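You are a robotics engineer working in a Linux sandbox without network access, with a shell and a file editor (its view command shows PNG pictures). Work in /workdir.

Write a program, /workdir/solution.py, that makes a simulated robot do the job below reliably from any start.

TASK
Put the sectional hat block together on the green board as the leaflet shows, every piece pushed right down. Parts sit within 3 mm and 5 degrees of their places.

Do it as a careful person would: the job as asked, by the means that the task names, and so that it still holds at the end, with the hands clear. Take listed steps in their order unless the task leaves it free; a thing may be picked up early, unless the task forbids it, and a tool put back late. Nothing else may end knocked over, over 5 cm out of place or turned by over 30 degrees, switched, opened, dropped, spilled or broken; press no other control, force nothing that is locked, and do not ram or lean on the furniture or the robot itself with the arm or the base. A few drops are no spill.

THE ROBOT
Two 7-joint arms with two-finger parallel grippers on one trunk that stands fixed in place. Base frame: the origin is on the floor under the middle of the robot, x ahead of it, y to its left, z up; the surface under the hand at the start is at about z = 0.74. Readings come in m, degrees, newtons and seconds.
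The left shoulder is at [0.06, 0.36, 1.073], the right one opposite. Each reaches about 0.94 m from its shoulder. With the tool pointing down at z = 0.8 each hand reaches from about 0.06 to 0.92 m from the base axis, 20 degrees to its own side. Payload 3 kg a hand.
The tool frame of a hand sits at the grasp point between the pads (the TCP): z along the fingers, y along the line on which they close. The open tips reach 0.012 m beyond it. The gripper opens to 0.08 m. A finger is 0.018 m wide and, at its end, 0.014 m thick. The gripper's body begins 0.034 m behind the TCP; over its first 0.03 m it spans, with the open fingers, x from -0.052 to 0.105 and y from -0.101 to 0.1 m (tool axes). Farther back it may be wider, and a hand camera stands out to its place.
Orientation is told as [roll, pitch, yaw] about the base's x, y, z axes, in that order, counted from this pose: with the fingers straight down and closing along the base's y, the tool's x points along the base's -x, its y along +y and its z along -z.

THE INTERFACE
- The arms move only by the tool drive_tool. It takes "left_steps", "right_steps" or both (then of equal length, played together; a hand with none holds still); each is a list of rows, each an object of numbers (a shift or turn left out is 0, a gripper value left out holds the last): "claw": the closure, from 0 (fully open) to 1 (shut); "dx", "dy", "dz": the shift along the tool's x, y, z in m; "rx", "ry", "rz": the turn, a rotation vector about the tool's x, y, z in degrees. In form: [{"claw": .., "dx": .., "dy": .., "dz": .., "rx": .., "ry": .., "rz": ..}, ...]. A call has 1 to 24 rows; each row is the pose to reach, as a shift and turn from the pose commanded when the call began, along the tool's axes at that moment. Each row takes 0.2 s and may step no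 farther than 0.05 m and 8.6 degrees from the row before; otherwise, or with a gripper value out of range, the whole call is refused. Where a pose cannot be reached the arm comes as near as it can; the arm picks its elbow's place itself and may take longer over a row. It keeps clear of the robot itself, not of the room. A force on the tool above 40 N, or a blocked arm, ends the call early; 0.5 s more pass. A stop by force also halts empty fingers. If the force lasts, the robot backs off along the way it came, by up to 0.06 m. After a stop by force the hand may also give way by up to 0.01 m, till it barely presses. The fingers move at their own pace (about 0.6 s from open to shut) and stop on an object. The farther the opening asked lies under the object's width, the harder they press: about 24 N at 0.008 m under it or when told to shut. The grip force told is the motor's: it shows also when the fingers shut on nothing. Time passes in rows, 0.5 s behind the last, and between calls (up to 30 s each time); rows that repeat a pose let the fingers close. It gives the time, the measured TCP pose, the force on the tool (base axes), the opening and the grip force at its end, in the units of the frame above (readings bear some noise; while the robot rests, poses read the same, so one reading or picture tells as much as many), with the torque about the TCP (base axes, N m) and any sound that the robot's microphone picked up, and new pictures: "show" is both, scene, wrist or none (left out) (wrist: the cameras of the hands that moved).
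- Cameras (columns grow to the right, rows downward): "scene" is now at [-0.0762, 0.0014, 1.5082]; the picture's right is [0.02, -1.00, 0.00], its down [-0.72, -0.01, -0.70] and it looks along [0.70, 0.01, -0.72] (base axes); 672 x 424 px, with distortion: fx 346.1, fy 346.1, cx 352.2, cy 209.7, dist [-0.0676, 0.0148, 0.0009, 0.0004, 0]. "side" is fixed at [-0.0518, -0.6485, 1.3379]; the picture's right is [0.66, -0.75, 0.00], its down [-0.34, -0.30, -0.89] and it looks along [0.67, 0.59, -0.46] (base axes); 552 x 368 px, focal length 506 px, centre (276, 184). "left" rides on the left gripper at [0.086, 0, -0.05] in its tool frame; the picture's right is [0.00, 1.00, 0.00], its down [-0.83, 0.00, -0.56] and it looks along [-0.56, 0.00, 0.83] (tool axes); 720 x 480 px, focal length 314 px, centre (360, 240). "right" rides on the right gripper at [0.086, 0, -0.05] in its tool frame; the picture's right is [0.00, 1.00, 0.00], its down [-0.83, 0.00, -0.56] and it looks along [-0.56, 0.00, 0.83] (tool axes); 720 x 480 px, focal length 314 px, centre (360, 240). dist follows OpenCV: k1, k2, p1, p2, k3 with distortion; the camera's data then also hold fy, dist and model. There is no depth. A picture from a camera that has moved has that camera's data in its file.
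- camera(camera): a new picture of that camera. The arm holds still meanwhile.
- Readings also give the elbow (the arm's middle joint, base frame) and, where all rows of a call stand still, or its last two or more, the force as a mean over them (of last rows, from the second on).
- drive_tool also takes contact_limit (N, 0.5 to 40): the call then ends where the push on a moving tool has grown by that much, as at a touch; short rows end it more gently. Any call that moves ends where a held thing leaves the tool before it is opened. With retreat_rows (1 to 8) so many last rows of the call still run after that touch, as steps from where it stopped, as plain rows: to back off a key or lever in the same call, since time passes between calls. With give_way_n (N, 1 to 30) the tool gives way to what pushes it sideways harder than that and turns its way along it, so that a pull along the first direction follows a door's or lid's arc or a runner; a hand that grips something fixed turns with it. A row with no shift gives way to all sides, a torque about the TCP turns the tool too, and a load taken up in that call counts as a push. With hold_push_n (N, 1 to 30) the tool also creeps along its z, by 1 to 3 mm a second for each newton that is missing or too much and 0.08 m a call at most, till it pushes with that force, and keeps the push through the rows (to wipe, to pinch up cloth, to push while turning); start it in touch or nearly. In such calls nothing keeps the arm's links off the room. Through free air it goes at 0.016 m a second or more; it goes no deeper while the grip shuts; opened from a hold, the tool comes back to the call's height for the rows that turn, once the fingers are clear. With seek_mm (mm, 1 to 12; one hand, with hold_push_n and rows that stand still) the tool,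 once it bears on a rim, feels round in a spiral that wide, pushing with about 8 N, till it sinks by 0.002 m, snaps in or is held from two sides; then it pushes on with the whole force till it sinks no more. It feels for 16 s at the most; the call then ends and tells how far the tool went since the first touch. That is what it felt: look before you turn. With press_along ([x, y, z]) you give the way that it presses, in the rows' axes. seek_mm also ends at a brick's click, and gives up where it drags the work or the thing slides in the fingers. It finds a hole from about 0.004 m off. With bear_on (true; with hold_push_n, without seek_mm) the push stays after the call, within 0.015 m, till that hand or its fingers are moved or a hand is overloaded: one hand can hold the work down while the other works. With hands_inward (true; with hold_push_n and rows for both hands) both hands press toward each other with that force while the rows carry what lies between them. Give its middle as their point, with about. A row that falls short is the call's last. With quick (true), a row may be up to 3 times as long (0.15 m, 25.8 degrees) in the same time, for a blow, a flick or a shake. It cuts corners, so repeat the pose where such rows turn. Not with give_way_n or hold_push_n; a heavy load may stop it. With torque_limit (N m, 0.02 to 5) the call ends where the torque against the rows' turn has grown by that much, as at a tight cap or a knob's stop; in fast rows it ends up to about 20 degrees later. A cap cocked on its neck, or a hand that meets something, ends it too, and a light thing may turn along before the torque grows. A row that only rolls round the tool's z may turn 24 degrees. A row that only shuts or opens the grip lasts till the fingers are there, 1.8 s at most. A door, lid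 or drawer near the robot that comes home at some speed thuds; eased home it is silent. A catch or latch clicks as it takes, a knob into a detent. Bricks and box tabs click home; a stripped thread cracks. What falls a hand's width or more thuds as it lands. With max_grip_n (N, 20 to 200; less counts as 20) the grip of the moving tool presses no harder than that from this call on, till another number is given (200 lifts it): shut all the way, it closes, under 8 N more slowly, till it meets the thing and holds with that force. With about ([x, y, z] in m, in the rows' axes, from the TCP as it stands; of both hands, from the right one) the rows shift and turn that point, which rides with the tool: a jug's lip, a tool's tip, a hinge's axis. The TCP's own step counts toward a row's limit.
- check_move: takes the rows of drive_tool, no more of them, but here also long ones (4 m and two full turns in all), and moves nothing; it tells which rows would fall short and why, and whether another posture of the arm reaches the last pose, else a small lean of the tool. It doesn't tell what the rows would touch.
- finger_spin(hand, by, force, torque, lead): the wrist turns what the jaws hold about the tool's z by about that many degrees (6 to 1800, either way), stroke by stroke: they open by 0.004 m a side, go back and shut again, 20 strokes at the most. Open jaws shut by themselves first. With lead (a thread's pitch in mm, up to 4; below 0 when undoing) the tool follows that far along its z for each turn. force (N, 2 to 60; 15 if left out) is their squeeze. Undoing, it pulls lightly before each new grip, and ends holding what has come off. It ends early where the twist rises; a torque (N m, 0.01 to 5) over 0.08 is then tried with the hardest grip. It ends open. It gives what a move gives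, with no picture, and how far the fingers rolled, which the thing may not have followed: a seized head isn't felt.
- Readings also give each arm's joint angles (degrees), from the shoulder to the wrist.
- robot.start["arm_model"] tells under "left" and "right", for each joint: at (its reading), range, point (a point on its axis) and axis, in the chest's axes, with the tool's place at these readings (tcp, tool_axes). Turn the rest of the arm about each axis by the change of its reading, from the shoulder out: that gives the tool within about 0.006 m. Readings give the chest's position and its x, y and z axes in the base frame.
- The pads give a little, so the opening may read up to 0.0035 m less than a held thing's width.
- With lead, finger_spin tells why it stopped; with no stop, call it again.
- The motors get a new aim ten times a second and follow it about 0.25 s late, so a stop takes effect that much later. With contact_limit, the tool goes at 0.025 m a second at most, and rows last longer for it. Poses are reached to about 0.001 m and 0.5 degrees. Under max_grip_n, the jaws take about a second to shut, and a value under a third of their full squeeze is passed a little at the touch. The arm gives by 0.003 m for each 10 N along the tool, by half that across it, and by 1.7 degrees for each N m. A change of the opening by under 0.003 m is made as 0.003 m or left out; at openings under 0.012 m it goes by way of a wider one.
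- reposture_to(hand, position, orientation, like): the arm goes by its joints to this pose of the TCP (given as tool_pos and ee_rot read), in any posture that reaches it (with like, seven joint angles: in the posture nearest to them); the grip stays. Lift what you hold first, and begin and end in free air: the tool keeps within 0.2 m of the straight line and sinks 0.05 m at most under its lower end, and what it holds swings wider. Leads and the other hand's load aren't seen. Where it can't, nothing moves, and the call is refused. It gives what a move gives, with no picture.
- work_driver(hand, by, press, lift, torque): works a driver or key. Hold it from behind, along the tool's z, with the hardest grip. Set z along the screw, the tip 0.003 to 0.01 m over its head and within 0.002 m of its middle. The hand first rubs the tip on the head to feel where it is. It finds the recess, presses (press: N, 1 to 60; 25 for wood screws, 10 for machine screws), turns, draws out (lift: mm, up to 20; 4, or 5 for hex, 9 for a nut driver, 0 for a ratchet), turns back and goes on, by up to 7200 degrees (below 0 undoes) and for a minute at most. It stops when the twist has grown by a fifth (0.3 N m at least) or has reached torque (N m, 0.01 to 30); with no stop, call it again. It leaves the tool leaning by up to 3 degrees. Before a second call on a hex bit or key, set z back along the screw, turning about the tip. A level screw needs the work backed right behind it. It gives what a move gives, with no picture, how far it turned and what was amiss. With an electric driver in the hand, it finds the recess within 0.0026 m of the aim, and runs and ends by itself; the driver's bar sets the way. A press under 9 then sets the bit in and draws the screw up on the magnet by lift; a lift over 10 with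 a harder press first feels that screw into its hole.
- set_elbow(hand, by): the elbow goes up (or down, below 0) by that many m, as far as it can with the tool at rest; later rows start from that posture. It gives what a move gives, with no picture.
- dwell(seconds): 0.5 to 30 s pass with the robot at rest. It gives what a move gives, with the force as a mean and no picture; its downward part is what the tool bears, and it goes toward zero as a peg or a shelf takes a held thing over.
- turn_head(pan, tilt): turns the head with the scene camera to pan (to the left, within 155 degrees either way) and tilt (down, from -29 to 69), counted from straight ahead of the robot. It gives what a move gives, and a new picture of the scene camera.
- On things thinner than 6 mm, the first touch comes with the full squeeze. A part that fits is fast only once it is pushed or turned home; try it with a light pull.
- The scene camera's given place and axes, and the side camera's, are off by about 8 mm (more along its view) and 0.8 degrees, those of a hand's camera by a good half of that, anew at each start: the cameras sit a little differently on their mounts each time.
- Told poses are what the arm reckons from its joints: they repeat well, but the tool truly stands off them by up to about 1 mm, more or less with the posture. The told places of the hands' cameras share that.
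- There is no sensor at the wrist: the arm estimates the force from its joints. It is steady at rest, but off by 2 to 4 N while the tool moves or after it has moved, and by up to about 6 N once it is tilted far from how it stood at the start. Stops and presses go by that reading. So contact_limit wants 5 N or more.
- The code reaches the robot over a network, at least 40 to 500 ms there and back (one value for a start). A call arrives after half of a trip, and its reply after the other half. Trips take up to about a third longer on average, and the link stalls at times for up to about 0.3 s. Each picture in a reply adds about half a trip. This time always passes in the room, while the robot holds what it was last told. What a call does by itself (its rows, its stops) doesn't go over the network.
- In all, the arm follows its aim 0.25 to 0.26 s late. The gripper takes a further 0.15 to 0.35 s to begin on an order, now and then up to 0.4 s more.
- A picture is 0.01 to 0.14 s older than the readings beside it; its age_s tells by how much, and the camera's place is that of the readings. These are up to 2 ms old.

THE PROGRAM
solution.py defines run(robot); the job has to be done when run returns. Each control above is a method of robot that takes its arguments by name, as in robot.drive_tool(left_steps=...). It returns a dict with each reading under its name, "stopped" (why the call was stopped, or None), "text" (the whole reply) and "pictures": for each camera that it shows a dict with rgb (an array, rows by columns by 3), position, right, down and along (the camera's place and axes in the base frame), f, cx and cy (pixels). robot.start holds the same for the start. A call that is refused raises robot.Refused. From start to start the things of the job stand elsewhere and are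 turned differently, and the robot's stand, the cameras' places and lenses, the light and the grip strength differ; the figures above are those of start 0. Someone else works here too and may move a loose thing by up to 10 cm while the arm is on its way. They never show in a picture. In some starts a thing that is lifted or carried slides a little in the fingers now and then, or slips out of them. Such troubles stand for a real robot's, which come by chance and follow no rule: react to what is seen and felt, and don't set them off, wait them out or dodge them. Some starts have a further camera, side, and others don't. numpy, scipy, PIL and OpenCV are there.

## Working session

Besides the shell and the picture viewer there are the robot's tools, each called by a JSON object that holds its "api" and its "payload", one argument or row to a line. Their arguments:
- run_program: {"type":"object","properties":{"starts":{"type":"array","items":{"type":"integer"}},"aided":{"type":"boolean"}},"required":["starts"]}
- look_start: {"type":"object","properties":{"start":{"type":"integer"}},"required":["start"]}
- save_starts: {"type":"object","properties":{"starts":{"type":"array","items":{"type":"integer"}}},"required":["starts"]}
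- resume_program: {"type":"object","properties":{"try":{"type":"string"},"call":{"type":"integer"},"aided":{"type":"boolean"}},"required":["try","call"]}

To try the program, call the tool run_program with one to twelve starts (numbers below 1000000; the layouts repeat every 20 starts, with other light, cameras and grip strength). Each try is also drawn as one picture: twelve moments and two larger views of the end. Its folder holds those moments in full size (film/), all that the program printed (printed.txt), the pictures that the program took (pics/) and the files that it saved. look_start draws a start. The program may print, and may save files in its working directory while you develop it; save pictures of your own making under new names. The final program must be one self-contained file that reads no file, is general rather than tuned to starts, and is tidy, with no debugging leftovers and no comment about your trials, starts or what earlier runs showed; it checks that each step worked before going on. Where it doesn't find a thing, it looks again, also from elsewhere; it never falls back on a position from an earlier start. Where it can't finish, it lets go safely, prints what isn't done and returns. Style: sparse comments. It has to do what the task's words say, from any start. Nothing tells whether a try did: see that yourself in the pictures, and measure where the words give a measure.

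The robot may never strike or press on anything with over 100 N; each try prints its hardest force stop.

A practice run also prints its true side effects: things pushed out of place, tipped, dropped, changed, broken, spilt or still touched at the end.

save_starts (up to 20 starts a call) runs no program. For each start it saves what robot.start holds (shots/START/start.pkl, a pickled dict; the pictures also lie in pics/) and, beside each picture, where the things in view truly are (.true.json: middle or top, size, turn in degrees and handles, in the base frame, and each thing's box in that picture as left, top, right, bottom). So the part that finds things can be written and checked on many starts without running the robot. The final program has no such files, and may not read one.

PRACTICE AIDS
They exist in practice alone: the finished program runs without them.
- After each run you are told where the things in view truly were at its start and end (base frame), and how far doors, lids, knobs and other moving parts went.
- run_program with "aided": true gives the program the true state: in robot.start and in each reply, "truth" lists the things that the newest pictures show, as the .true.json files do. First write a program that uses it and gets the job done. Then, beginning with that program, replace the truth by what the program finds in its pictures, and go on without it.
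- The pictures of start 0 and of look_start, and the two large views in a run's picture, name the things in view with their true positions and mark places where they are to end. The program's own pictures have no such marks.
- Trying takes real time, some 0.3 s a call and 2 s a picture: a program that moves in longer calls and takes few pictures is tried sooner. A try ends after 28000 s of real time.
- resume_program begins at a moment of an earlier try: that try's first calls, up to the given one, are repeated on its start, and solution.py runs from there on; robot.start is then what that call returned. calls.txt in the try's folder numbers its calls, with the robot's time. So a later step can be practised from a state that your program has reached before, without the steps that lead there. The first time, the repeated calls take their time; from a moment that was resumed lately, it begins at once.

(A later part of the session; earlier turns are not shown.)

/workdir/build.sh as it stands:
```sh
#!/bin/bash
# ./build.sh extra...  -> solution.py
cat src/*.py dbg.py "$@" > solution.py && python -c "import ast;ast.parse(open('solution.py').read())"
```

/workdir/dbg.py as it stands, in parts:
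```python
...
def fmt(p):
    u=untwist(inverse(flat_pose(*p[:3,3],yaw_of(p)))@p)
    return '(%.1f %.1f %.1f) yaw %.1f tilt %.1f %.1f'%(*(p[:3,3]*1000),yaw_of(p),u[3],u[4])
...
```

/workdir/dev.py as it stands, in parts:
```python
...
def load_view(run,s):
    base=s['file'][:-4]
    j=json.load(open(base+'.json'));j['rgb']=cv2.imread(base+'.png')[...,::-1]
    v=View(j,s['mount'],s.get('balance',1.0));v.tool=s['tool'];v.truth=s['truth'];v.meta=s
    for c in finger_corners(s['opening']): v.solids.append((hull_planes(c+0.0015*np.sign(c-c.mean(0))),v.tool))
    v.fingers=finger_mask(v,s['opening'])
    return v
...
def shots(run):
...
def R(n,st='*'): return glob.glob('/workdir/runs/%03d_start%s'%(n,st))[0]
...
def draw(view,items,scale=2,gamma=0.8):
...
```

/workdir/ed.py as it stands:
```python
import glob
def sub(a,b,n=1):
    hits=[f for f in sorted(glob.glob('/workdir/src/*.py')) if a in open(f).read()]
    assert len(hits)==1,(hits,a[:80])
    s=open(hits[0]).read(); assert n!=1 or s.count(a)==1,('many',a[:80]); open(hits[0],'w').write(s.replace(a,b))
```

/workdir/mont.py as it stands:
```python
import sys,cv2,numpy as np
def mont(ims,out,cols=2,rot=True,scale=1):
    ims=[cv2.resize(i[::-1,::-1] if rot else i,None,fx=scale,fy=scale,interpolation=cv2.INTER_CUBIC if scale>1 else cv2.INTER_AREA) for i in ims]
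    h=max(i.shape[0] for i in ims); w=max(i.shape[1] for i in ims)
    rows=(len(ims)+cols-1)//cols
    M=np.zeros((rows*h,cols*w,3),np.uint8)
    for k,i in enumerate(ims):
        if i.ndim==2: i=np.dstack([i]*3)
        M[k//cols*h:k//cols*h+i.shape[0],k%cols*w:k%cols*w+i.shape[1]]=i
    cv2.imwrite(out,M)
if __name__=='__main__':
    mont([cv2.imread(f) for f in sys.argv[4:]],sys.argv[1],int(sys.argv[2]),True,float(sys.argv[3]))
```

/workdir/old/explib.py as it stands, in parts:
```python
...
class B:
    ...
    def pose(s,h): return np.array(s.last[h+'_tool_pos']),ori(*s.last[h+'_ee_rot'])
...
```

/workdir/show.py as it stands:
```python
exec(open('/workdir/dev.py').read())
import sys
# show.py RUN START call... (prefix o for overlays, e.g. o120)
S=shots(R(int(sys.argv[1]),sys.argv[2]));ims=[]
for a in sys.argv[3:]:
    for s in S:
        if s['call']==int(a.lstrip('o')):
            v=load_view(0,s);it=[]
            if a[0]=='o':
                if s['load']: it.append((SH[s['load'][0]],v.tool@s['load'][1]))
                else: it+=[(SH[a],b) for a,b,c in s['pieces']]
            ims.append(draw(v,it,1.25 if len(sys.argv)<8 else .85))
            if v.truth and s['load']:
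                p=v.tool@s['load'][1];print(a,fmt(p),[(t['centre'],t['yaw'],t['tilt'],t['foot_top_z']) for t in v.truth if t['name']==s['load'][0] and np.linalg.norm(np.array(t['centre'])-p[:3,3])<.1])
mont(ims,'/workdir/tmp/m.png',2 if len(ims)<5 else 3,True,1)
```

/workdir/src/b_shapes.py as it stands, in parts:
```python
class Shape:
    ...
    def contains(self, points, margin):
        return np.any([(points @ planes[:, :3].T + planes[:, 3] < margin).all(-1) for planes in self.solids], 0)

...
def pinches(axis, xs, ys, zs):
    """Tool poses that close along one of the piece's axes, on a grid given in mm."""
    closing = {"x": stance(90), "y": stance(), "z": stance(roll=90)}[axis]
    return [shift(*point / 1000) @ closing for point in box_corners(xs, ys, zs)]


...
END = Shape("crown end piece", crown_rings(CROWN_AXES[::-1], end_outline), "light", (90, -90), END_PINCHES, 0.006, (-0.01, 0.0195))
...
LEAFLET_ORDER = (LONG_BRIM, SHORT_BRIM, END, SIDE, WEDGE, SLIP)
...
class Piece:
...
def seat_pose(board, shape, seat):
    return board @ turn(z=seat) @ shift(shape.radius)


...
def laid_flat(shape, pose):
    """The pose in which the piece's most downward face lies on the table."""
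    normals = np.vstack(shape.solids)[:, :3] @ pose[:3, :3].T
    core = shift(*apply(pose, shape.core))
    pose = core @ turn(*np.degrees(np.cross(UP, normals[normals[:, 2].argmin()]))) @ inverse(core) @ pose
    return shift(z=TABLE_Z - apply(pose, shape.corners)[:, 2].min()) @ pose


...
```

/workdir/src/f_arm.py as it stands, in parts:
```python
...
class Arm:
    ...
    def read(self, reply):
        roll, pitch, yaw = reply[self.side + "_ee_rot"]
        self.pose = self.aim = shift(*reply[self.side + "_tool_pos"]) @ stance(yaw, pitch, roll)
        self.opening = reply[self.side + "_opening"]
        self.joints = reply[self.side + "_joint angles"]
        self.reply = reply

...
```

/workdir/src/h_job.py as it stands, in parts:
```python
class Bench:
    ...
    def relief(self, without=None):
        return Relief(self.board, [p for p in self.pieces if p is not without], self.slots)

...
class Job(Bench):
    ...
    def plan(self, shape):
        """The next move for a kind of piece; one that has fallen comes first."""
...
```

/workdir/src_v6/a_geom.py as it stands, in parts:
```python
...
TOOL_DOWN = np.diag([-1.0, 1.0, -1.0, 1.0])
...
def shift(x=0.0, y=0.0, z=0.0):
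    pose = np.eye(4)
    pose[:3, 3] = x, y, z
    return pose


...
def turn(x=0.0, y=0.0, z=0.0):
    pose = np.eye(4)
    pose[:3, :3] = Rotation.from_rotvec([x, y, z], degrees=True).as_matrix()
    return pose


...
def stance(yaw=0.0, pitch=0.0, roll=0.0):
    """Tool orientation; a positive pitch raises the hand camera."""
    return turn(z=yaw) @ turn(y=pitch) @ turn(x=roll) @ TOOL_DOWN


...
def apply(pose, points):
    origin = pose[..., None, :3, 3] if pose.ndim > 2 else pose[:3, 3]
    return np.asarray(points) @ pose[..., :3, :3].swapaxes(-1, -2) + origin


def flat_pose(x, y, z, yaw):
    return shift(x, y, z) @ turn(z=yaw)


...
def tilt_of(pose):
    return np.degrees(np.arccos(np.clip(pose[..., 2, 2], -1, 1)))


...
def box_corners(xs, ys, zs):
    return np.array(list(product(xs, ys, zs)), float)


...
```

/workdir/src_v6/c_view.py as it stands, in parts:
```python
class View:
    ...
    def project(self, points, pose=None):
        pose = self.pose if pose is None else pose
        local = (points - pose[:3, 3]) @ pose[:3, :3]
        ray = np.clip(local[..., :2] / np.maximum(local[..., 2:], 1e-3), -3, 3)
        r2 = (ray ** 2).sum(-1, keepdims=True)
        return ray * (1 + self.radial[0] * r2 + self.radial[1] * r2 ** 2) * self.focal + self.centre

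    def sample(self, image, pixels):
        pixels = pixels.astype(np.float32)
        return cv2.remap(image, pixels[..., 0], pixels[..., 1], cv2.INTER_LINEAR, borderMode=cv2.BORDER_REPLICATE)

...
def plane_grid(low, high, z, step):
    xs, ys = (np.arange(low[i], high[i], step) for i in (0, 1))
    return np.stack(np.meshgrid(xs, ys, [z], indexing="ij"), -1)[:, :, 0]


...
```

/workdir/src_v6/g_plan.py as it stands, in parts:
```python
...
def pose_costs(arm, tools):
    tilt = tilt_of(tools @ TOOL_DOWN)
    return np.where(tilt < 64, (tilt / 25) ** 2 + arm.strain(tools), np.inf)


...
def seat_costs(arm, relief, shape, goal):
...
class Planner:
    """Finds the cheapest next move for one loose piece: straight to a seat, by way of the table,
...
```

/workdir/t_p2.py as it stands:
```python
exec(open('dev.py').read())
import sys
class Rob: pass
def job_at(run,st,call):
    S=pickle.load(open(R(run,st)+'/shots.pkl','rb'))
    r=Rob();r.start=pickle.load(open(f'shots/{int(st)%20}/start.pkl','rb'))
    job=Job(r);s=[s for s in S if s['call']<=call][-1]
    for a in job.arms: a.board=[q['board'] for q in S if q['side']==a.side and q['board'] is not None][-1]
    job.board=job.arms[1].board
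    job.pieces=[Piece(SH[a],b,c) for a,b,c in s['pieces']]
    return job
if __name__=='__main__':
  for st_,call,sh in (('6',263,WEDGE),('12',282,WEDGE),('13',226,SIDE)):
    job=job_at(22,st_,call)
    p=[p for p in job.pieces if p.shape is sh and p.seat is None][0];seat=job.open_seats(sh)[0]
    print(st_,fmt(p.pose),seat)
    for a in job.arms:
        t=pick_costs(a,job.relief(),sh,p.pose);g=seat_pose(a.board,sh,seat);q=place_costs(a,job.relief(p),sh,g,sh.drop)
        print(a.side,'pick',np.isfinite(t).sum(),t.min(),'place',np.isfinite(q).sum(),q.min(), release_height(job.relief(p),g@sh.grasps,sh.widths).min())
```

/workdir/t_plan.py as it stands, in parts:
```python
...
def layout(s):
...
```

View /workdir/tmp/a.png

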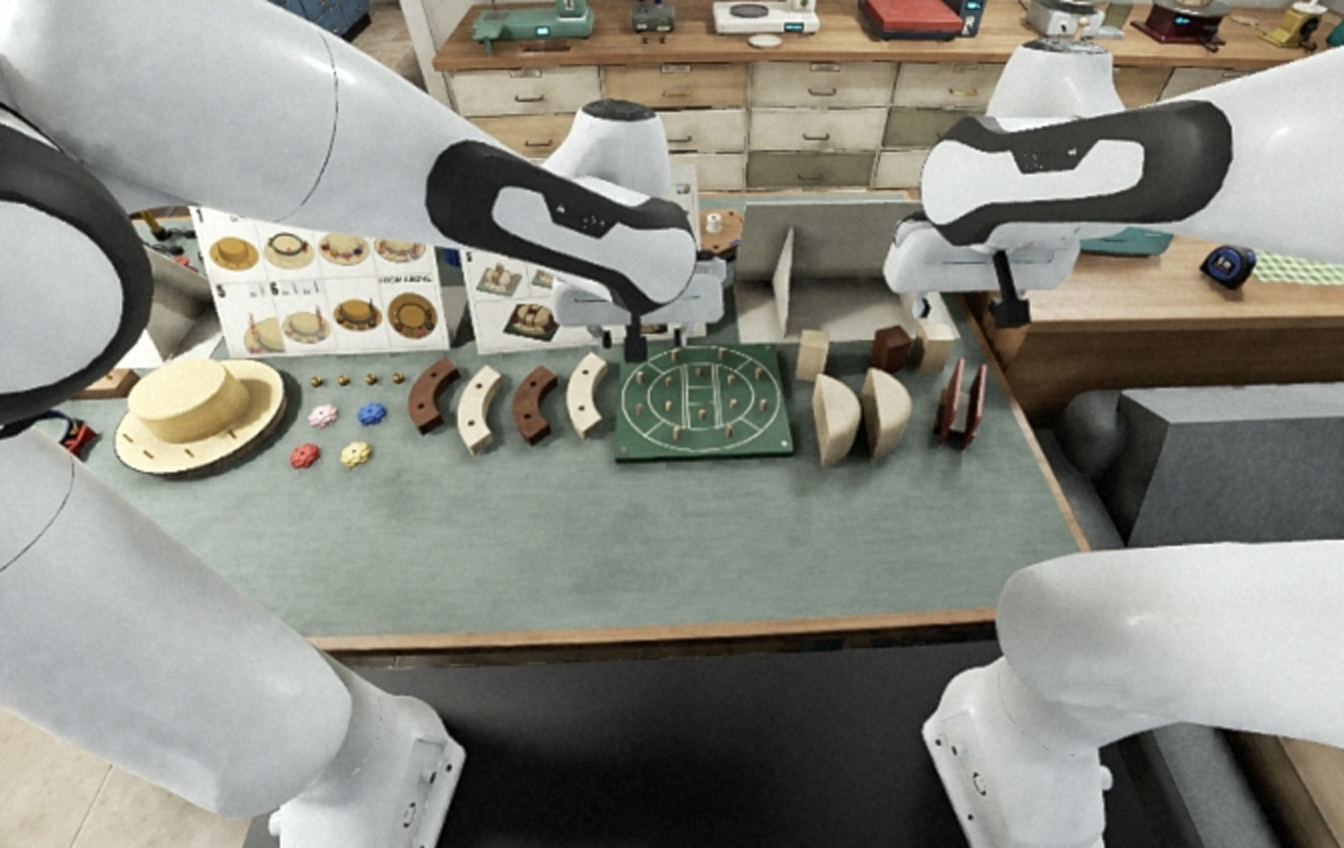

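```bash
cd /workdir && python - <<'EOF'
import json,glob
B={0:(.69,.02),3:(.69,.02),7:(.69,.02),12:(.69,.02),13:(.69,.02),1:(.59,-.03),4:(.59,-.03),2:(.64,-.13),10:(.64,-.13),5:(.59,-.08),14:(.59,-.08),16:(.59,-.08),6:(.64,.07),8:(.59,.02),9:(.69,.07),11:(.69,-.03),17:(.69,-.03),15:(.74,.02),18:(.64,.02),19:(.69,-.08)}
for s in range(20):
    L={}
    for f in glob.glob(f'shots/{s}/pics/*.true.json'):
        T=json.load(open(f));T=T if isinstance(T,list) else T.get('things',T)
        for t in T:
            if t['name']=='leaflet': L[tuple(t['centre'])]=t
    print(s,[(round(t['centre'][0]-B[s][0],3),round(t['centre'][1]-B[s][1],3),t['yaw']) for t in sorted(L.values(),key=lambda t:t['centre'][1])])
EOF
python show.py 40 124 256 258
```

```text
0 [(0.248, 0.189, -89.0)]
1 [(0.242, 0.21, -89.0)]
2 [(0.243, 0.215, -90.0)]
3 [(0.235, 0.188, -85.0)]
4 [(0.236, -0.29, 90.0), (0.245, 0.2, -86.0)]
5 [(0.236, -0.29, 90.0), (0.241, 0.187, -89.0)]
6 [(0.236, -0.29, 90.0), (0.241, 0.208, -86.0)]
7 [(0.236, -0.29, 90.0), (0.243, 0.169, -86.0)]
8 [(0.236, -0.29, 90.0), (0.258, 0.164, -90.0)]
9 [(0.248, 0.199, -86.0)]
10 []
11 []
12 []
13 [(0.246, 0.194, -88.0)]
14 [(0.236, -0.29, 90.0), (0.257, 0.159, -91.0)]
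15 [(0.251, 0.197, -93.0)]
16 [(0.236, -0.29, 90.0), (0.236, 0.202, -88.0)]
17 []
18 [(0.236, -0.29, 90.0), (0.247, 0.194, -87.0)]
19 []
```

View /workdir/runs/040_start124/film/06_479s.png

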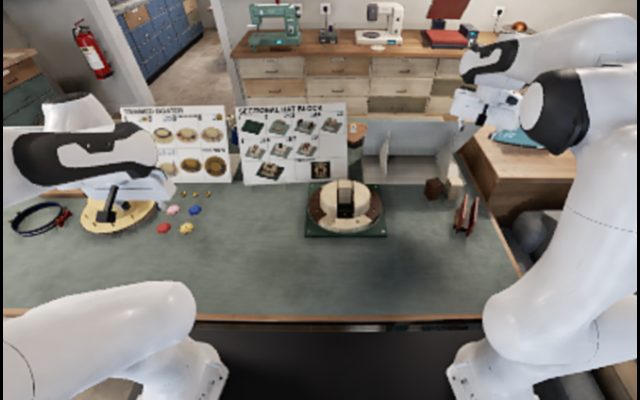

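```bash
cd /workdir && cat > t58.py <<'EOF'
exec(open('dev.py').read())
S=shots(R(40,'124'))
ims=[]
for s in S:
    if s['side']=='right' and s['tag'] in('survey','scan') and s['call']<270:
        v=load_view(0,s);b=[q['board'] for q in S if q['side']=='right' and q['board'] is not None][-1]
        P=np.vstack([box_corners([a],np.arange(-.5,-.07,.01),[1.005-b[2,3]]) for a in (.17,.19,.21)])
        px=v.project(apply(b,P))
        if v.contains(px).mean()>.2:
            ims.append(draw(v,[(P,b)],1));print(s['call'],fmt(v.pose))
mont(ims[:4],'/workdir/tmp/m.png',2,True,1)
print(fmt(b))
EOF
python t58.py
```

```text
259 (688.1 -438.1 1105.9) yaw 118.3 tilt 170.8 2.4
(590.4 -30.3 757.7) yaw -0.1 tilt 0.0 0.0
```

View /workdir/tmp/m.png

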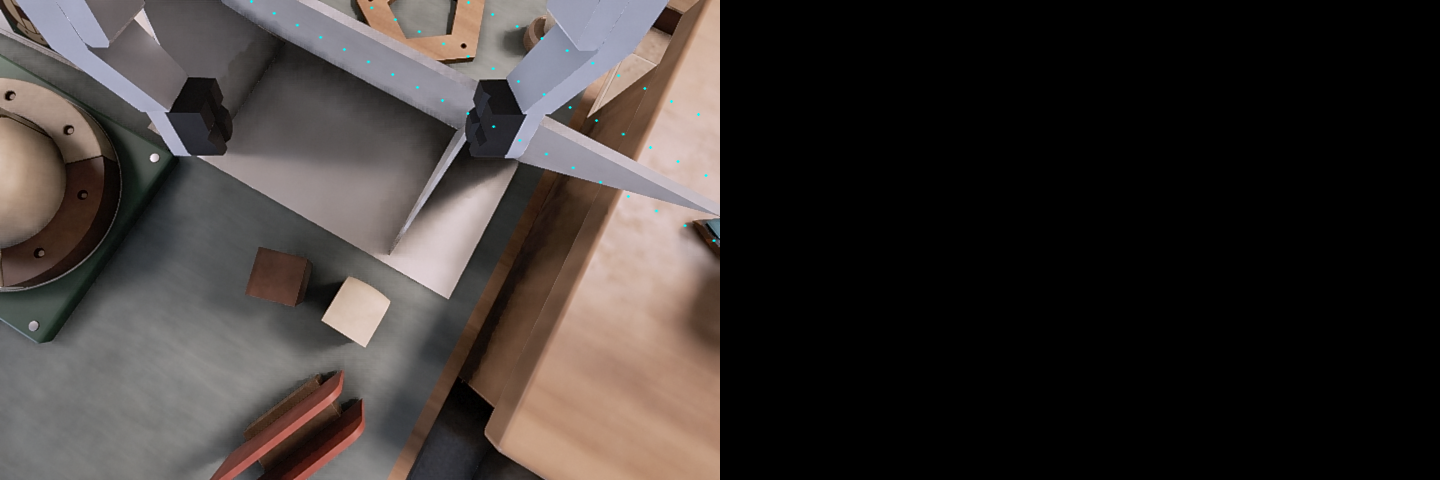

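```bash
cd /workdir && cat > t58.py <<'EOF'
exec(open('dev.py').read())
ims=[]
for st_ in ('124','120','121','122','125','126','127','128'):
  S=shots(R(40,st_))
  for s in S:
    if s['side']=='right':
        v=load_view(0,s);b=[q['board'] for q in S if q['side']=='right' and q['board'] is not None][-1]
        P=box_corners([.18],np.arange(-.5,-.07,.01),[1.005-b[2,3]])
        px=v.project(apply(b,P))
        if v.contains(px).mean()>.25 and v.pose[2,3]>1.05 and len(ims)<6:
            G=plane_grid((.14,-.53),(.24,-.05),1.005-b[2,3],.0005)
            im=v.sample(v.rgb,v.project(apply(b,G)))[...,::-1].clip(0,255).astype(np.uint8).copy()
            im[~v.contains(v.project(apply(b,G)))]=0
            for a in range(0,200,20): im[a,::6]=(0,0,255) if a==80 else (255,255,0)
            ims.append(im);print(st_,s['call'],fmt(v.pose),(v.pose[:3,3]-b[:3,3]).round(3));break
cv2.imwrite('tmp/m.png',np.vstack(ims))
EOF
python t58.py
```

```text
124 259 (688.1 -438.1 1105.9) yaw 118.3 tilt 170.8 2.4 [ 0.098 -0.408  0.348]
```

View /workdir/tmp/m.png

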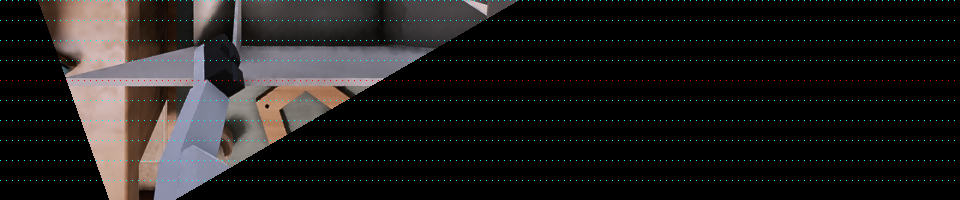

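```bash
cd /workdir && cat t_plan.py | head -60; cat t50.py | head -30
```

```text
exec(open('dev.py').read())
import sys
BO={0:(.69,.02),3:(.69,.02),7:(.69,.02),12:(.69,.02),13:(.69,.02),1:(.59,-.03),4:(.59,-.03),2:(.64,-.13),10:(.64,-.13),5:(.59,-.08),14:(.59,-.08),16:(.59,-.08),6:(.64,.07),8:(.59,.02),9:(.69,.07),11:(.69,-.03),17:(.69,-.03),15:(.74,.02),18:(.64,.02),19:(.69,-.08)}
class Rob: pass
def layout(s):
    r=Rob();r.start=pickle.load(open(f'shots/{s}/start.pkl','rb'))
    job=Job(r);job.board=flat_pose(BO[s][0]+.002,BO[s][1],.758,0)
    for a in job.arms:a.board=job.board
    T={}
    for f in glob.glob(f'shots/{s}/pics/*.true.json'):
        j=json.load(open(f)); j=j if isinstance(j,list) else j.get('things',j)
        for t in j:
            if t['name'] in SH: T[(t['name'],tuple(t['centre']))]=t
    job.pieces=[Piece(SH[t['name']],truth_pose(t)) for t in T.values()]
    job.slots=[p.pose for p in job.loose(SLIP)]
    return job
if __name__=='__main__' and sys.argv[0]=='t_plan.py':
 for s in map(int,sys.argv[1:]):
    job=layout(s)
    t0=time.time();out=[]
    for shape in LEAFLET_ORDER:
        while job.open_seats(shape):
            try: plan=job.plan(shape)
            except Trouble as e:
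                print(s,'FAIL',e)
                job.pieces=[p for p in job.pieces if p.shape is not shape]+[Piece(shape,seat_pose(job.board,shape,q),q) for q in shape.seats];continue
            e=plan.ending;G=shape.grasps[plan.grasp]
            early=release_height(job.relief(plan.piece),e.goal@G,shape.widths[plan.grasp])
            out.append('%s%.0f'%('' if e.seat is not None else 'D',plan.cost)+('k' if plan.skew else '')+('(y%d z%d p%d e%d)'%(G[1,3]*1e3,G[2,3]*1e3,tilt_of(G@TOOL_DOWN),early*1e3) if plan.cost>5.5 and shape is not WEDGE else ''))
            plan.piece.pose,plan.piece.seat=e.goal,e.seat
    print(s,' '.join(out),'t%.0f'%(time.time()-t0),flush=True)
exec(open('t_p2.py').read().split("if __name__")[0])
job=job_at(32,'110',545)
S=pickle.load(open(R(32,'110')+'/shots.pkl','rb'))
for s in S:
    L=[(b) for a,b,c in s['pieces'] if a==SLIP.name and c is None and tilt_of(b)>50]
    if L: print(s['call'],fmt(L[0]))
P=flat_pose(.3969,-.2075,.7424,49.5)@turn(y=90)
p=Piece(SLIP,P);job.pieces.append(p)
pl=Planner(job.arms,job.board,job.relief(p),p)
print(fmt(p.pose))
for a in job.arms:
    t=pl.taking[a];print(a.side,np.isfinite(t).sum(1),t.min(1).round(1))
    k=np.argsort(t[0])[:8]
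    for i in k:
        G=SLIP.grasps[i];print('  ',t[0][i].round(1),(G[:3,3]*1e3).round(),np.abs(G[:3,1]).argmax(),a.angles(p.pose@G).round(),SLIP.widths[i].round(4))
for seat in job.open_seats(SLIP):
    for a in job.arms:
        c=seat_costs(a,job.relief(p),SLIP,seat_pose(a.board,SLIP,seat));print(seat,a.side,np.isfinite(c).sum(),c.min())
    t0=time.time();q=pl.plan(seat);print(q.cost,time.time()-t0)
```

```bash
cd /workdir && timeout 280 python t_plan.py 0 1 2 3 4 5 6 7 8 9 > tmp/p_old_a.txt 2>&1 & cd /workdir && timeout 280 python t_plan.py 10 11 12 13 14 15 16 17 18 19 > tmp/p_old_b.txt 2>&1; wait; cat tmp/p_old_a.txt tmp/p_old_b.txt
```

```text
0 0 5 0 2 0 0 1 3 4 4 5 t7
1 0 5 0 1 0 0 0 4 4 4 4 t8
2 0 5 0 3 0 0 0 D6(y0 z60 p12 e0) 0 4 4 4 t12
3 0 5 0 1 0 0 0 0 D10 4 4 5 t10
4 0 5 0 1 2 0 0 1 4 4 4 t9
5 0 5 0 1 0 0 D5 0 D5 0 5 4 4 t17
6 0 5 0 1 0 0 0 0 4 4 5 t7
7 0 5 0 0 0 0 0 0 4 4 5 t7
8 0 5 0 1 0 0 0 D5 0 4 4 4 t13
9 1 5 0 1 0 0 1 2 4 5 7(y-30 z76 p12 e13) t7
10 0 5 0 0 0 0 0 1 D9 4 4 4 t10
11 0 5 0 3 0 0 0 D5 0 D9 4 4 4 t13
12 0 5 0 2 0 0 0 0 D10 4 4 5 t10
13 1 5 0 2 1 0 1 13k(y0 z57 p0 e0) 6 4 5 t10
14 0 5 0 1 0 0 0 0 4 4 4 t9
15 0 7(y52 z16 p18 e0) 0 3 0 0 0 D7(y0 z52 p0 e0) 2 4 4 8(y-30 z76 p12 e13) t9
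16 0 5 0 0 1 inf(y0 z20 p168 e262) 1 1 4 4 4 t10
17 0 5 0 3 0 0 0 1 4 4 4 t7
18 0 5 0 0 0 0 0 0 9 4 4 t8
19 0 6(y52 z16 p18 e0) 0 2 0 0 0 0 4 4 4 t7
```

```bash
cd /workdir && cat > e9.py <<'EOF'
from ed import sub
sub("(aside < -0.05) & (ahead > 0.19)","(aside < -0.06) & (ahead > 0.177)")
EOF
PYTHONPATH=. python e9.py; timeout 280 python t_plan.py 0 1 2 3 4 5 6 7 8 9 > tmp/p_a.txt 2>&1 & cd /workdir && timeout 280 python t_plan.py 10 11 12 13 14 15 16 17 18 19 > tmp/p_b.txt 2>&1; wait; cat tmp/p_a.txt tmp/p_b.txt
```

```text
0 0 5 0 2 0 0 0 D5 0 4 4 5 t10
1 0 5 0 1 0 0 1 4 4 4 4 t9
2 0 5 0 3 0 0 0 D7(y0 z60 p17 e0) 0 4 4 4 t12
3 0 5 0 1 0 0 0 0 10k 4 5 t9
4 0 5 0 1 2 0 D5 0 D5 0 8 4 4 t15
5 0 5 0 1 0 0 D5 0 D5 0 D9 4 4 4 t18
6 0 5 0 1 0 0 0 1 4 4 5 t8
7 0 5 0 0 0 0 0 0 4 4 5 t7
8 0 5 0 1 0 0 0 D5 0 4 4 4 t12
9 1 5 0 1 0 0 D5 0 D5 0 4 5 7(y-30 z76 p12 e13) t13
10 0 5 0 0 0 0 0 D5 0 10k 4 4 t12
11 0 5 0 3 0 0 0 D5 0 D9 4 4 4 t13
12 0 5 0 2 0 0 1 2 10k 4 5 t10
13 1 5 0 2 1 0 D5 0 13k(y0 z57 p6 e0) D9 4 4 5 t16
14 0 5 0 1 0 0 0 D5 0 4 4 4 t12
15 0 7(y52 z16 p18 e0) 0 3 0 0 0 D7(y0 z52 p0 e0) 2 4 4 8(y-30 z76 p12 e13) t10
16 0 5 0 0 1 inf(y0 z20 p168 e262) 0 D5 0 4 4 4 t13
17 0 5 0 3 0 0 0 D5 0 4 4 4 t10
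18 0 5 0 0 0 0 0 0 9 4 4 t7
19 0 6(y52 z16 p18 e0) 0 2 0 0 0 0 4 4 4 t7
```

```bash
cd /workdir && cat > e9.py <<'EOF'
from ed import sub
sub("(aside < -0.06) & (ahead > 0.177)","(aside < -0.06) & (ahead > 0.181)")
EOF
PYTHONPATH=. python e9.py
cat > t60.py <<'EOF'
# planner over resting faces x yaws x table spots
exec(open('t_plan.py').read().split("if __name__")[0])
FACES={'up':np.eye(4),'down':turn(x=180),'x+':turn(y=90),'x-':turn(y=-90),'y+':turn(x=-90),'y-':turn(x=90)}
def resting(shape,face,x,y,yaw):
    p=turn(z=yaw)@FACES[face];p=shift(*(np.array([x,y,.8])-apply(p,shape.core)))@p
    return laid_flat(shape,p)
def staged(s,shape):
    job=layout(s);k=LEAFLET_ORDER.index(shape)
    job.pieces=[p for p in job.pieces if LEAFLET_ORDER.index(p.shape)>k]+[Piece(q,seat_pose(job.board,q,a),a) for q in LEAFLET_ORDER[:k] for a in q.seats]
    return job
if __name__=='__main__' and sys.argv[0]=='t60.py':
  s=int(sys.argv[1])
  for k in map(int,sys.argv[2]):
    shape=LEAFLET_ORDER[k];job=staged(s,shape);rng=np.random.default_rng(k)
    for face in {0:('up','down','x+','x-'),1:('down','x-'),2:('down','x-','x+'),3:('down','x-','x+','y+'),4:('down','x+','y+'),5:('x+','x-')}[k]:
        out=[];t0=time.time()
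        for spot in ((-.24,-.05),(-.22,.25),(-.22,-.3)):
            yaw=rng.uniform(0,360)
            p=Piece(shape,resting(shape,face,*(job.board[:2,3]+spot),yaw));job.pieces.append(p)
            pl=Planner(job.arms,job.board,job.relief(p),p).plan(shape.seats[rng.integers(len(shape.seats))])
            out.append('%3.0f:%s%s%.0f'%(yaw,'H'*(pl.air is not None),'D'*(pl.ending is not None and pl.ending.seat is None),pl.cost))
            job.pieces.remove(p)
        print(shape.name,face,' '.join(out),'t%.0f'%(time.time()-t0),flush=True)
EOF
timeout 570 python t60.py 0 014 > tmp/a.txt 2>&1 & cd /workdir; timeout 570 python t60.py 0 235 > tmp/b.txt 2>&1; wait; cat tmp/a.txt tmp/b.txt
```

```text
long brim piece up 229:0  15:5   6:18 t7
long brim piece down 329:inf 218:inf 196:inf t12
long brim piece x+ 337:inf   1:inf 309:inf t12
long brim piece x- 263:inf  63:inf 195:inf t12
short brim piece down 184:inf  52:inf 342:inf t12
short brim piece x- 152:inf 298:inf 198:inf t11
crown wedge down 340:H33 184:H33 351:H33 t7
crown wedge x+  29:13 219:12 136:12 t5
crown wedge y+ 289:D16  63:D16 314:D16 t4
crown end piece down  94:inf 293:inf  33:inf t1
crown end piece x- 262:H46  68:H44  99:H44 t7
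crown end piece x+ 237:H44  54:H44 156:H48 t7
crown side piece down  31:H30 288:H30 210:H30 t6
crown side piece x- 156:D13 172:D12 264:D12 t5
crown side piece x+  41:D13 186:D12 155:D12 t5
crown side piece y+ 266:D12 344:9 233:D19 t5
sizing slip x+ 290:H45 186:H45 103:H45 t1
sizing slip x- 138:H46 147:H45  18:H45 t1
```

```bash
cd /workdir && cat > e9.py <<'EOF'
from ed import sub
sub('''pinches("x", [59], [0], [20, 52, 57, 62])''','''pinches("x", [59], [0], [12, 16, 20, 52, 57, 62])''')
sub('''    return [shift(a * np.cos(t), b * np.sin(t), z) @ stance(90 + np.degrees(np.arctan2(a * np.sin(t), b * np.cos(t))))
            for t in np.linspace(-0.5, 0.5, 11) for z in (0.016, 0.019, 0.022, 0.025, 0.028)]
''','''    spots = [flat_pose(a * np.cos(t), b * np.sin(t), 0, np.degrees(np.arctan2(a * np.sin(t), b * np.cos(t))))
             for t in np.linspace(-0.5, 0.5, 11)]
    return ([spot @ pinch for spot in spots for pinch in pinches("x", [0], [0], range(16, 29, 3))]
            + [spot @ pinch for spot in spots[1::2] for pinch in pinches("z", [-9, 0, 9], [0], [12])])
''')
EOF
PYTHONPATH=. python e9.py
timeout 570 python t60.py 0 01 > tmp/a.txt 2>&1 & cd /workdir; timeout 570 python t60.py 0 2 > tmp/b.txt 2>&1; timeout 570 python t60.py 5 2 >> tmp/b.txt 2>&1; wait; cat tmp/a.txt tmp/b.txt
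```

```text
long brim piece up 229:0  15:5   6:18 t8
long brim piece down 329:inf 218:inf 196:inf t12
long brim piece x+ 337:H32   1:H27 309:H30 t18
long brim piece x- 263:H27  63:H27 195:H25 t20
short brim piece down 184:inf  52:inf 342:inf t12
short brim piece x- 152:H27 298:H29 198:H27 t25
crown end piece down  94:inf 293:inf  33:inf t1
crown end piece x- 262:H46  68:H44  99:H44 t7
crown end piece x+ 237:H44  54:H44 156:H48 t8
crown end piece down  94:inf 293:inf  33:inf t1
crown end piece x- 262:H44  68:H44  99:H45 t6
crown end piece x+ 237:H44  54:H44 156:H45 t7
```

```bash
cd /workdir && cat > t61.py <<'EOF'
exec(open('t60.py').read().split("\nif __name__")[0])
shape=END;job=staged(0,shape)
p=Piece(shape,resting(shape,'down',*(job.board[:2,3]+(-.24,-.05)),94));job.pieces.append(p)
pl=Planner(job.arms,job.board,job.relief(p),p)
G=shape.grasps
for a in job.arms:
    t=pl.taking[a].min(0);k=np.nonzero(np.isfinite(t))[0]
    print(a.side,[(int(G[i,2,3]*1e3),round(float(np.degrees(np.arctan2(G[i,1,2],G[i,2,2])))),round(float(t[i]),1)) for i in k])
    c=seat_costs(a,job.relief(p),shape,seat_pose(a.board,shape,90));k=np.nonzero(np.isfinite(c))[0]
    print(' seat',[(int(G[i,2,3]*1e3),round(float(np.degrees(np.arctan2(G[i,1,2],-G[i,2,2])))),round(float(c[i]),1)) for i in k])
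EOF
python t61.py
```

```text
left [(12, -18, 0.9), (12, -12, 0.6), (12, -6, 0.4), (12, 0, 0.3), (12, 6, 0.4), (12, 12, 0.6), (12, 18, 0.9), (12, 24, 1.3), (12, 18, 0.9), (12, 12, 0.6), (12, 6, 0.4), (12, 0, 0.3), (12, -6, 0.4), (12, -12, 0.6), (12, -18, 0.9), (12, -24, 1.3), (16, -18, 0.8), (16, -12, 0.5), (16, -6, 0.3), (16, 0, 0.2), (16, 6, 0.3), (16, 12, 0.5), (16, 18, 0.8), (16, 18, 0.8), (16, 12, 0.5), (16, 6, 0.3), (16, 0, 0.2), (16, -6, 0.3), (16, -12, 0.5), (16, -18, 0.8), (20, -12, 0.4), (20, -6, 0.2), (20, 0, 0.2), (20, 6, 0.2), (20, 12, 0.4), (20, 18, 0.7), (20, 12, 0.4), (20, 6, 0.2), (20, 0, 0.2), (20, -6, 0.2), (20, -12, 0.4), (20, -18, 0.7)]
 seat [(52, 0, 0.1), (52, -6, 0.2), (52, -12, 0.3), (52, 12, 0.3), (52, 6, 0.2), (52, 0, 0.1), (52, 6, 0.2), (52, 12, 0.3), (52, -12, 0.3), (52, -6, 0.2), (57, 0, 0.2), (57, -6, 0.3), (57, -12, 0.4), (57, -18, 0.7), (57, 18, 0.7), (57, 12, 0.4), (57, 6, 0.3), (57, 0, 0.2), (57, 6, 0.3), (57, 12, 0.4), (57, 18, 0.7), (57, -18, 0.7), (57, -12, 0.4), (57, -6, 0.3), (62, 0, 0.4), (62, -6, 0.4), (62, -12, 0.6), (62, -18, 0.9), (62, -24, 1.3), (62, 24, 1.4), (62, 18, 0.9), (62, 12, 0.6), (62, 6, 0.4), (62, 0, 0.4), (62, 6, 0.4), (62, 12, 0.6), (62, 18, 0.9), (62, 24, 1.4), (62, -24, 1.3), (62, -18, 0.9), (62, -12, 0.6), (62, -6, 0.4)]
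right [(12, -18, 0.9), (12, -12, 0.6), (12, -6, 0.4), (12, 0, 0.3), (12, 6, 0.4), (12, 12, 0.6), (12, 18, 0.9), (12, 24, 1.3), (12, 18, 0.9), (12, 12, 0.6), (12, 6, 0.4), (12, 0, 0.3), (12, -6, 0.4), (12, -12, 0.6), (12, -18, 0.9), (12, -24, 1.3), (16, -18, 0.8), (16, -12, 0.5), (16, -6, 0.3), (16, 0, 0.2), (16, 6, 0.3), (16, 12, 0.5), (16, 18, 0.8), (16, 18, 0.8), (16, 12, 0.5), (16, 6, 0.3), (16, 0, 0.2), (16, -6, 0.3), (16, -12, 0.5), (16, -18, 0.8), (20, -12, 0.4), (20, -6, 0.2), (20, 0, 0.2), (20, 6, 0.2), (20, 12, 0.4), (20, 18, 0.7), (20, 12, 0.4), (20, 6, 0.2), (20, 0, 0.2), (20, -6, 0.2), (20, -12, 0.4), (20, -18, 0.7)]
 seat [(52, 0, 0.1), (52, -6, 0.2), (52, -12, 0.3), (52, 6, 2.1), (52, 0, 0.1), (52, 6, 2.1), (52, -12, 0.3), (52, -6, 0.2), (57, 0, 0.2), (57, -6, 0.3), (57, -12, 0.4), (57, -18, 0.7), (57, 6, 2.1), (57, 0, 0.2), (57, 6, 2.1), (57, -18, 0.7), (57, -12, 0.4), (57, -6, 0.3), (62, 0, 0.4), (62, -6, 0.4), (62, -12, 0.6), (62, -18, 0.9), (62, -24, 1.3), (62, 6, 2.2), (62, 0, 0.4), (62, 6, 2.2), (62, -24, 1.3), (62, -18, 0.9), (62, -12, 0.6), (62, -6, 0.4)]
```

```bash
cd /workdir && cat > e9.py <<'EOF'
from ed import sub
sub('''def pose_costs(arm, tools):
    tilt = tilt_of(tools @ TOOL_DOWN)
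    return np.where(tilt < 64,''','''def pose_costs(arm, tools, limit=64):
    tilt = tilt_of(tools @ TOOL_DOWN)
    return np.where(tilt < limit,''')
sub("(between > 125)","(between > 146)")
sub("cost += pose_costs(arm, poses @ tool)","cost += pose_costs(arm, poses @ tool, 74)")
sub("pose_costs(taker, tools) +","pose_costs(taker, tools, 85) +")
EOF
PYTHONPATH=. python e9.py
timeout 570 python t60.py 0 34 > tmp/a.txt 2>&1 & cd /workdir; timeout 570 python t60.py 0 2 > tmp/b.txt 2>&1; timeout 570 python t60.py 5 25 >> tmp/b.txt 2>&1; wait; cat tmp/a.txt tmp/b.txt; python mkres.py 40 129 200
```

```text
crown side piece down  31:H30 288:H30 210:H30 t7
crown side piece x- 156:D13 172:D12 264:D12 t5
crown side piece x+  41:D13 186:D12 155:D12 t5
crown side piece y+ 266:D12 344:9 233:D19 t5
crown wedge down 340:H33 184:H33 351:H33 t7
crown wedge x+  29:13 219:12 136:12 t5
crown wedge y+ 289:D16  63:D16 314:D16 t5
crown end piece down  94:H32 293:H32  33:H32 t1
crown end piece x- 262:H46  68:H44  99:H44 t8
crown end piece x+ 237:H44  54:H44 156:H48 t8
crown end piece down  94:H32 293:H32  33:H32 t1
crown end piece x- 262:H44  68:H44  99:H45 t9
crown end piece x+ 237:H44  54:H44 156:H45 t9
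sizing slip x+ 290:H45 186:H45 103:H47 t1
sizing slip x- 138:H46 147:H46  18:H46 t1
[('crown end piece', '(615.0 -235.7 740.2) yaw -76.5 tilt 0.0 -0.0', None), ('crown side piece', '(759.8 -286.0 739.9) yaw -2.1 tilt -0.0 -0.0', None), ('crown side piece', '(760.9 -119.6 740.1) yaw 10.3 tilt 0.0 -0.0', None), ('sizing slip', '(654.8 -361.6 744.9) yaw -65.6 tilt 0.0 -0.0', None), ('sizing slip', '(669.6 -394.3 744.8) yaw -65.6 tilt 0.0 -0.0', None), ('crown wedge', '(749.2 -206.7 739.7) yaw 114.6 tilt -0.0 -0.0', None)]
```

```bash
cd /workdir && python mkres.py 40 129 200 0.434 -0.049 >/dev/null
```

```text
(no output)
```

{"api": "resume_program", "payload": {
  "try": "040_start129",
  "call": 200
}}

```text
start 129: the program ran to its end; ended at 1204 s after 340 calls; force stops 1, the hardest at 40 N; side effects: none; picture: runs/042_start129/film.png
truly, at the start (base frame, m): long brim piece middle [0.657, 0.263, 0.752], turned 174.0 degrees; short brim piece middle [0.69, 0.35, 0.752], turned 90.0 degrees; crown end piece middle [0.643, -0.126, 0.777], turned -94.0 degrees; crown side piece middle [0.762, -0.12, 0.777], turned -80.0 degrees; sizing slip middle [0.654, -0.362, 0.782], turned -66.0 degrees; long brim piece middle [0.69, 0.43, 0.752], turned 0.0 degrees; short brim piece middle [0.636, 0.523, 0.752], turned 96.0 degrees; crown end piece middle [0.615, -0.236, 0.777], turned -77.0 degrees; crown side piece middle [0.76, -0.287, 0.777], turned -92.0 degrees; sizing slip middle [0.669, -0.395, 0.782], turned -66.0 degrees; crown wedge middle [0.749, -0.207, 0.777], turned 24.0 degrees; slip holder middle [0.662, -0.378, 0.751], turned -66.0 degrees; leaflet middle [0.939, 0.268, 0.873], turned -86.0 degrees; leaflet middle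 [0.926, -0.22, 0.873], turned 90.0 degrees
truly, at the end (base frame, m): long brim piece middle [0.606, 0.07, 0.77], turned 90.0 degrees; short brim piece middle [0.693, -0.027, 0.77], turned -90.0 degrees; crown end piece middle [0.692, 0.129, 0.795], turned 90.0 degrees; crown side piece middle [0.646, 0.07, 0.795], turned 90.0 degrees; sizing slip middle [0.694, 0.096, 0.795], turned 90.0 degrees; long brim piece middle [0.777, 0.07, 0.77], turned -90.0 degrees; short brim piece middle [0.692, 0.166, 0.77], turned 90.0 degrees; crown end piece middle [0.692, 0.01, 0.795], turned -90.0 degrees; crown side piece middle [0.739, 0.07, 0.795], turned -90.0 degrees; sizing slip middle [0.693, 0.043, 0.795], turned -90.0 degrees; crown wedge middle [0.693, 0.07, 0.795], turned 90.0 degrees; yellow felt flower middle [0.605, 0.63, 0.746], turned -67.0 degrees; slip holder middle [0.662, -0.378, 0.751], turned -66.0 degrees; red felt flower middle [0.605, 0.715, 0.746], turned -90.0 degrees
truly, parts that move: iron heat dial turns from 0 (shut) to 270 (open) degrees: 0 at the start, 0 to 0 on the way, 0 at the end
Looking again: the crown end piece slipped out of the fingers.
Looking again: the right hand did not get through: stopped in row 22 (right hand): the force on the tool passed its limit at 40 N (the readings are from after the stop); the commanded pose is now the measured one.
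The hat block is together.
```

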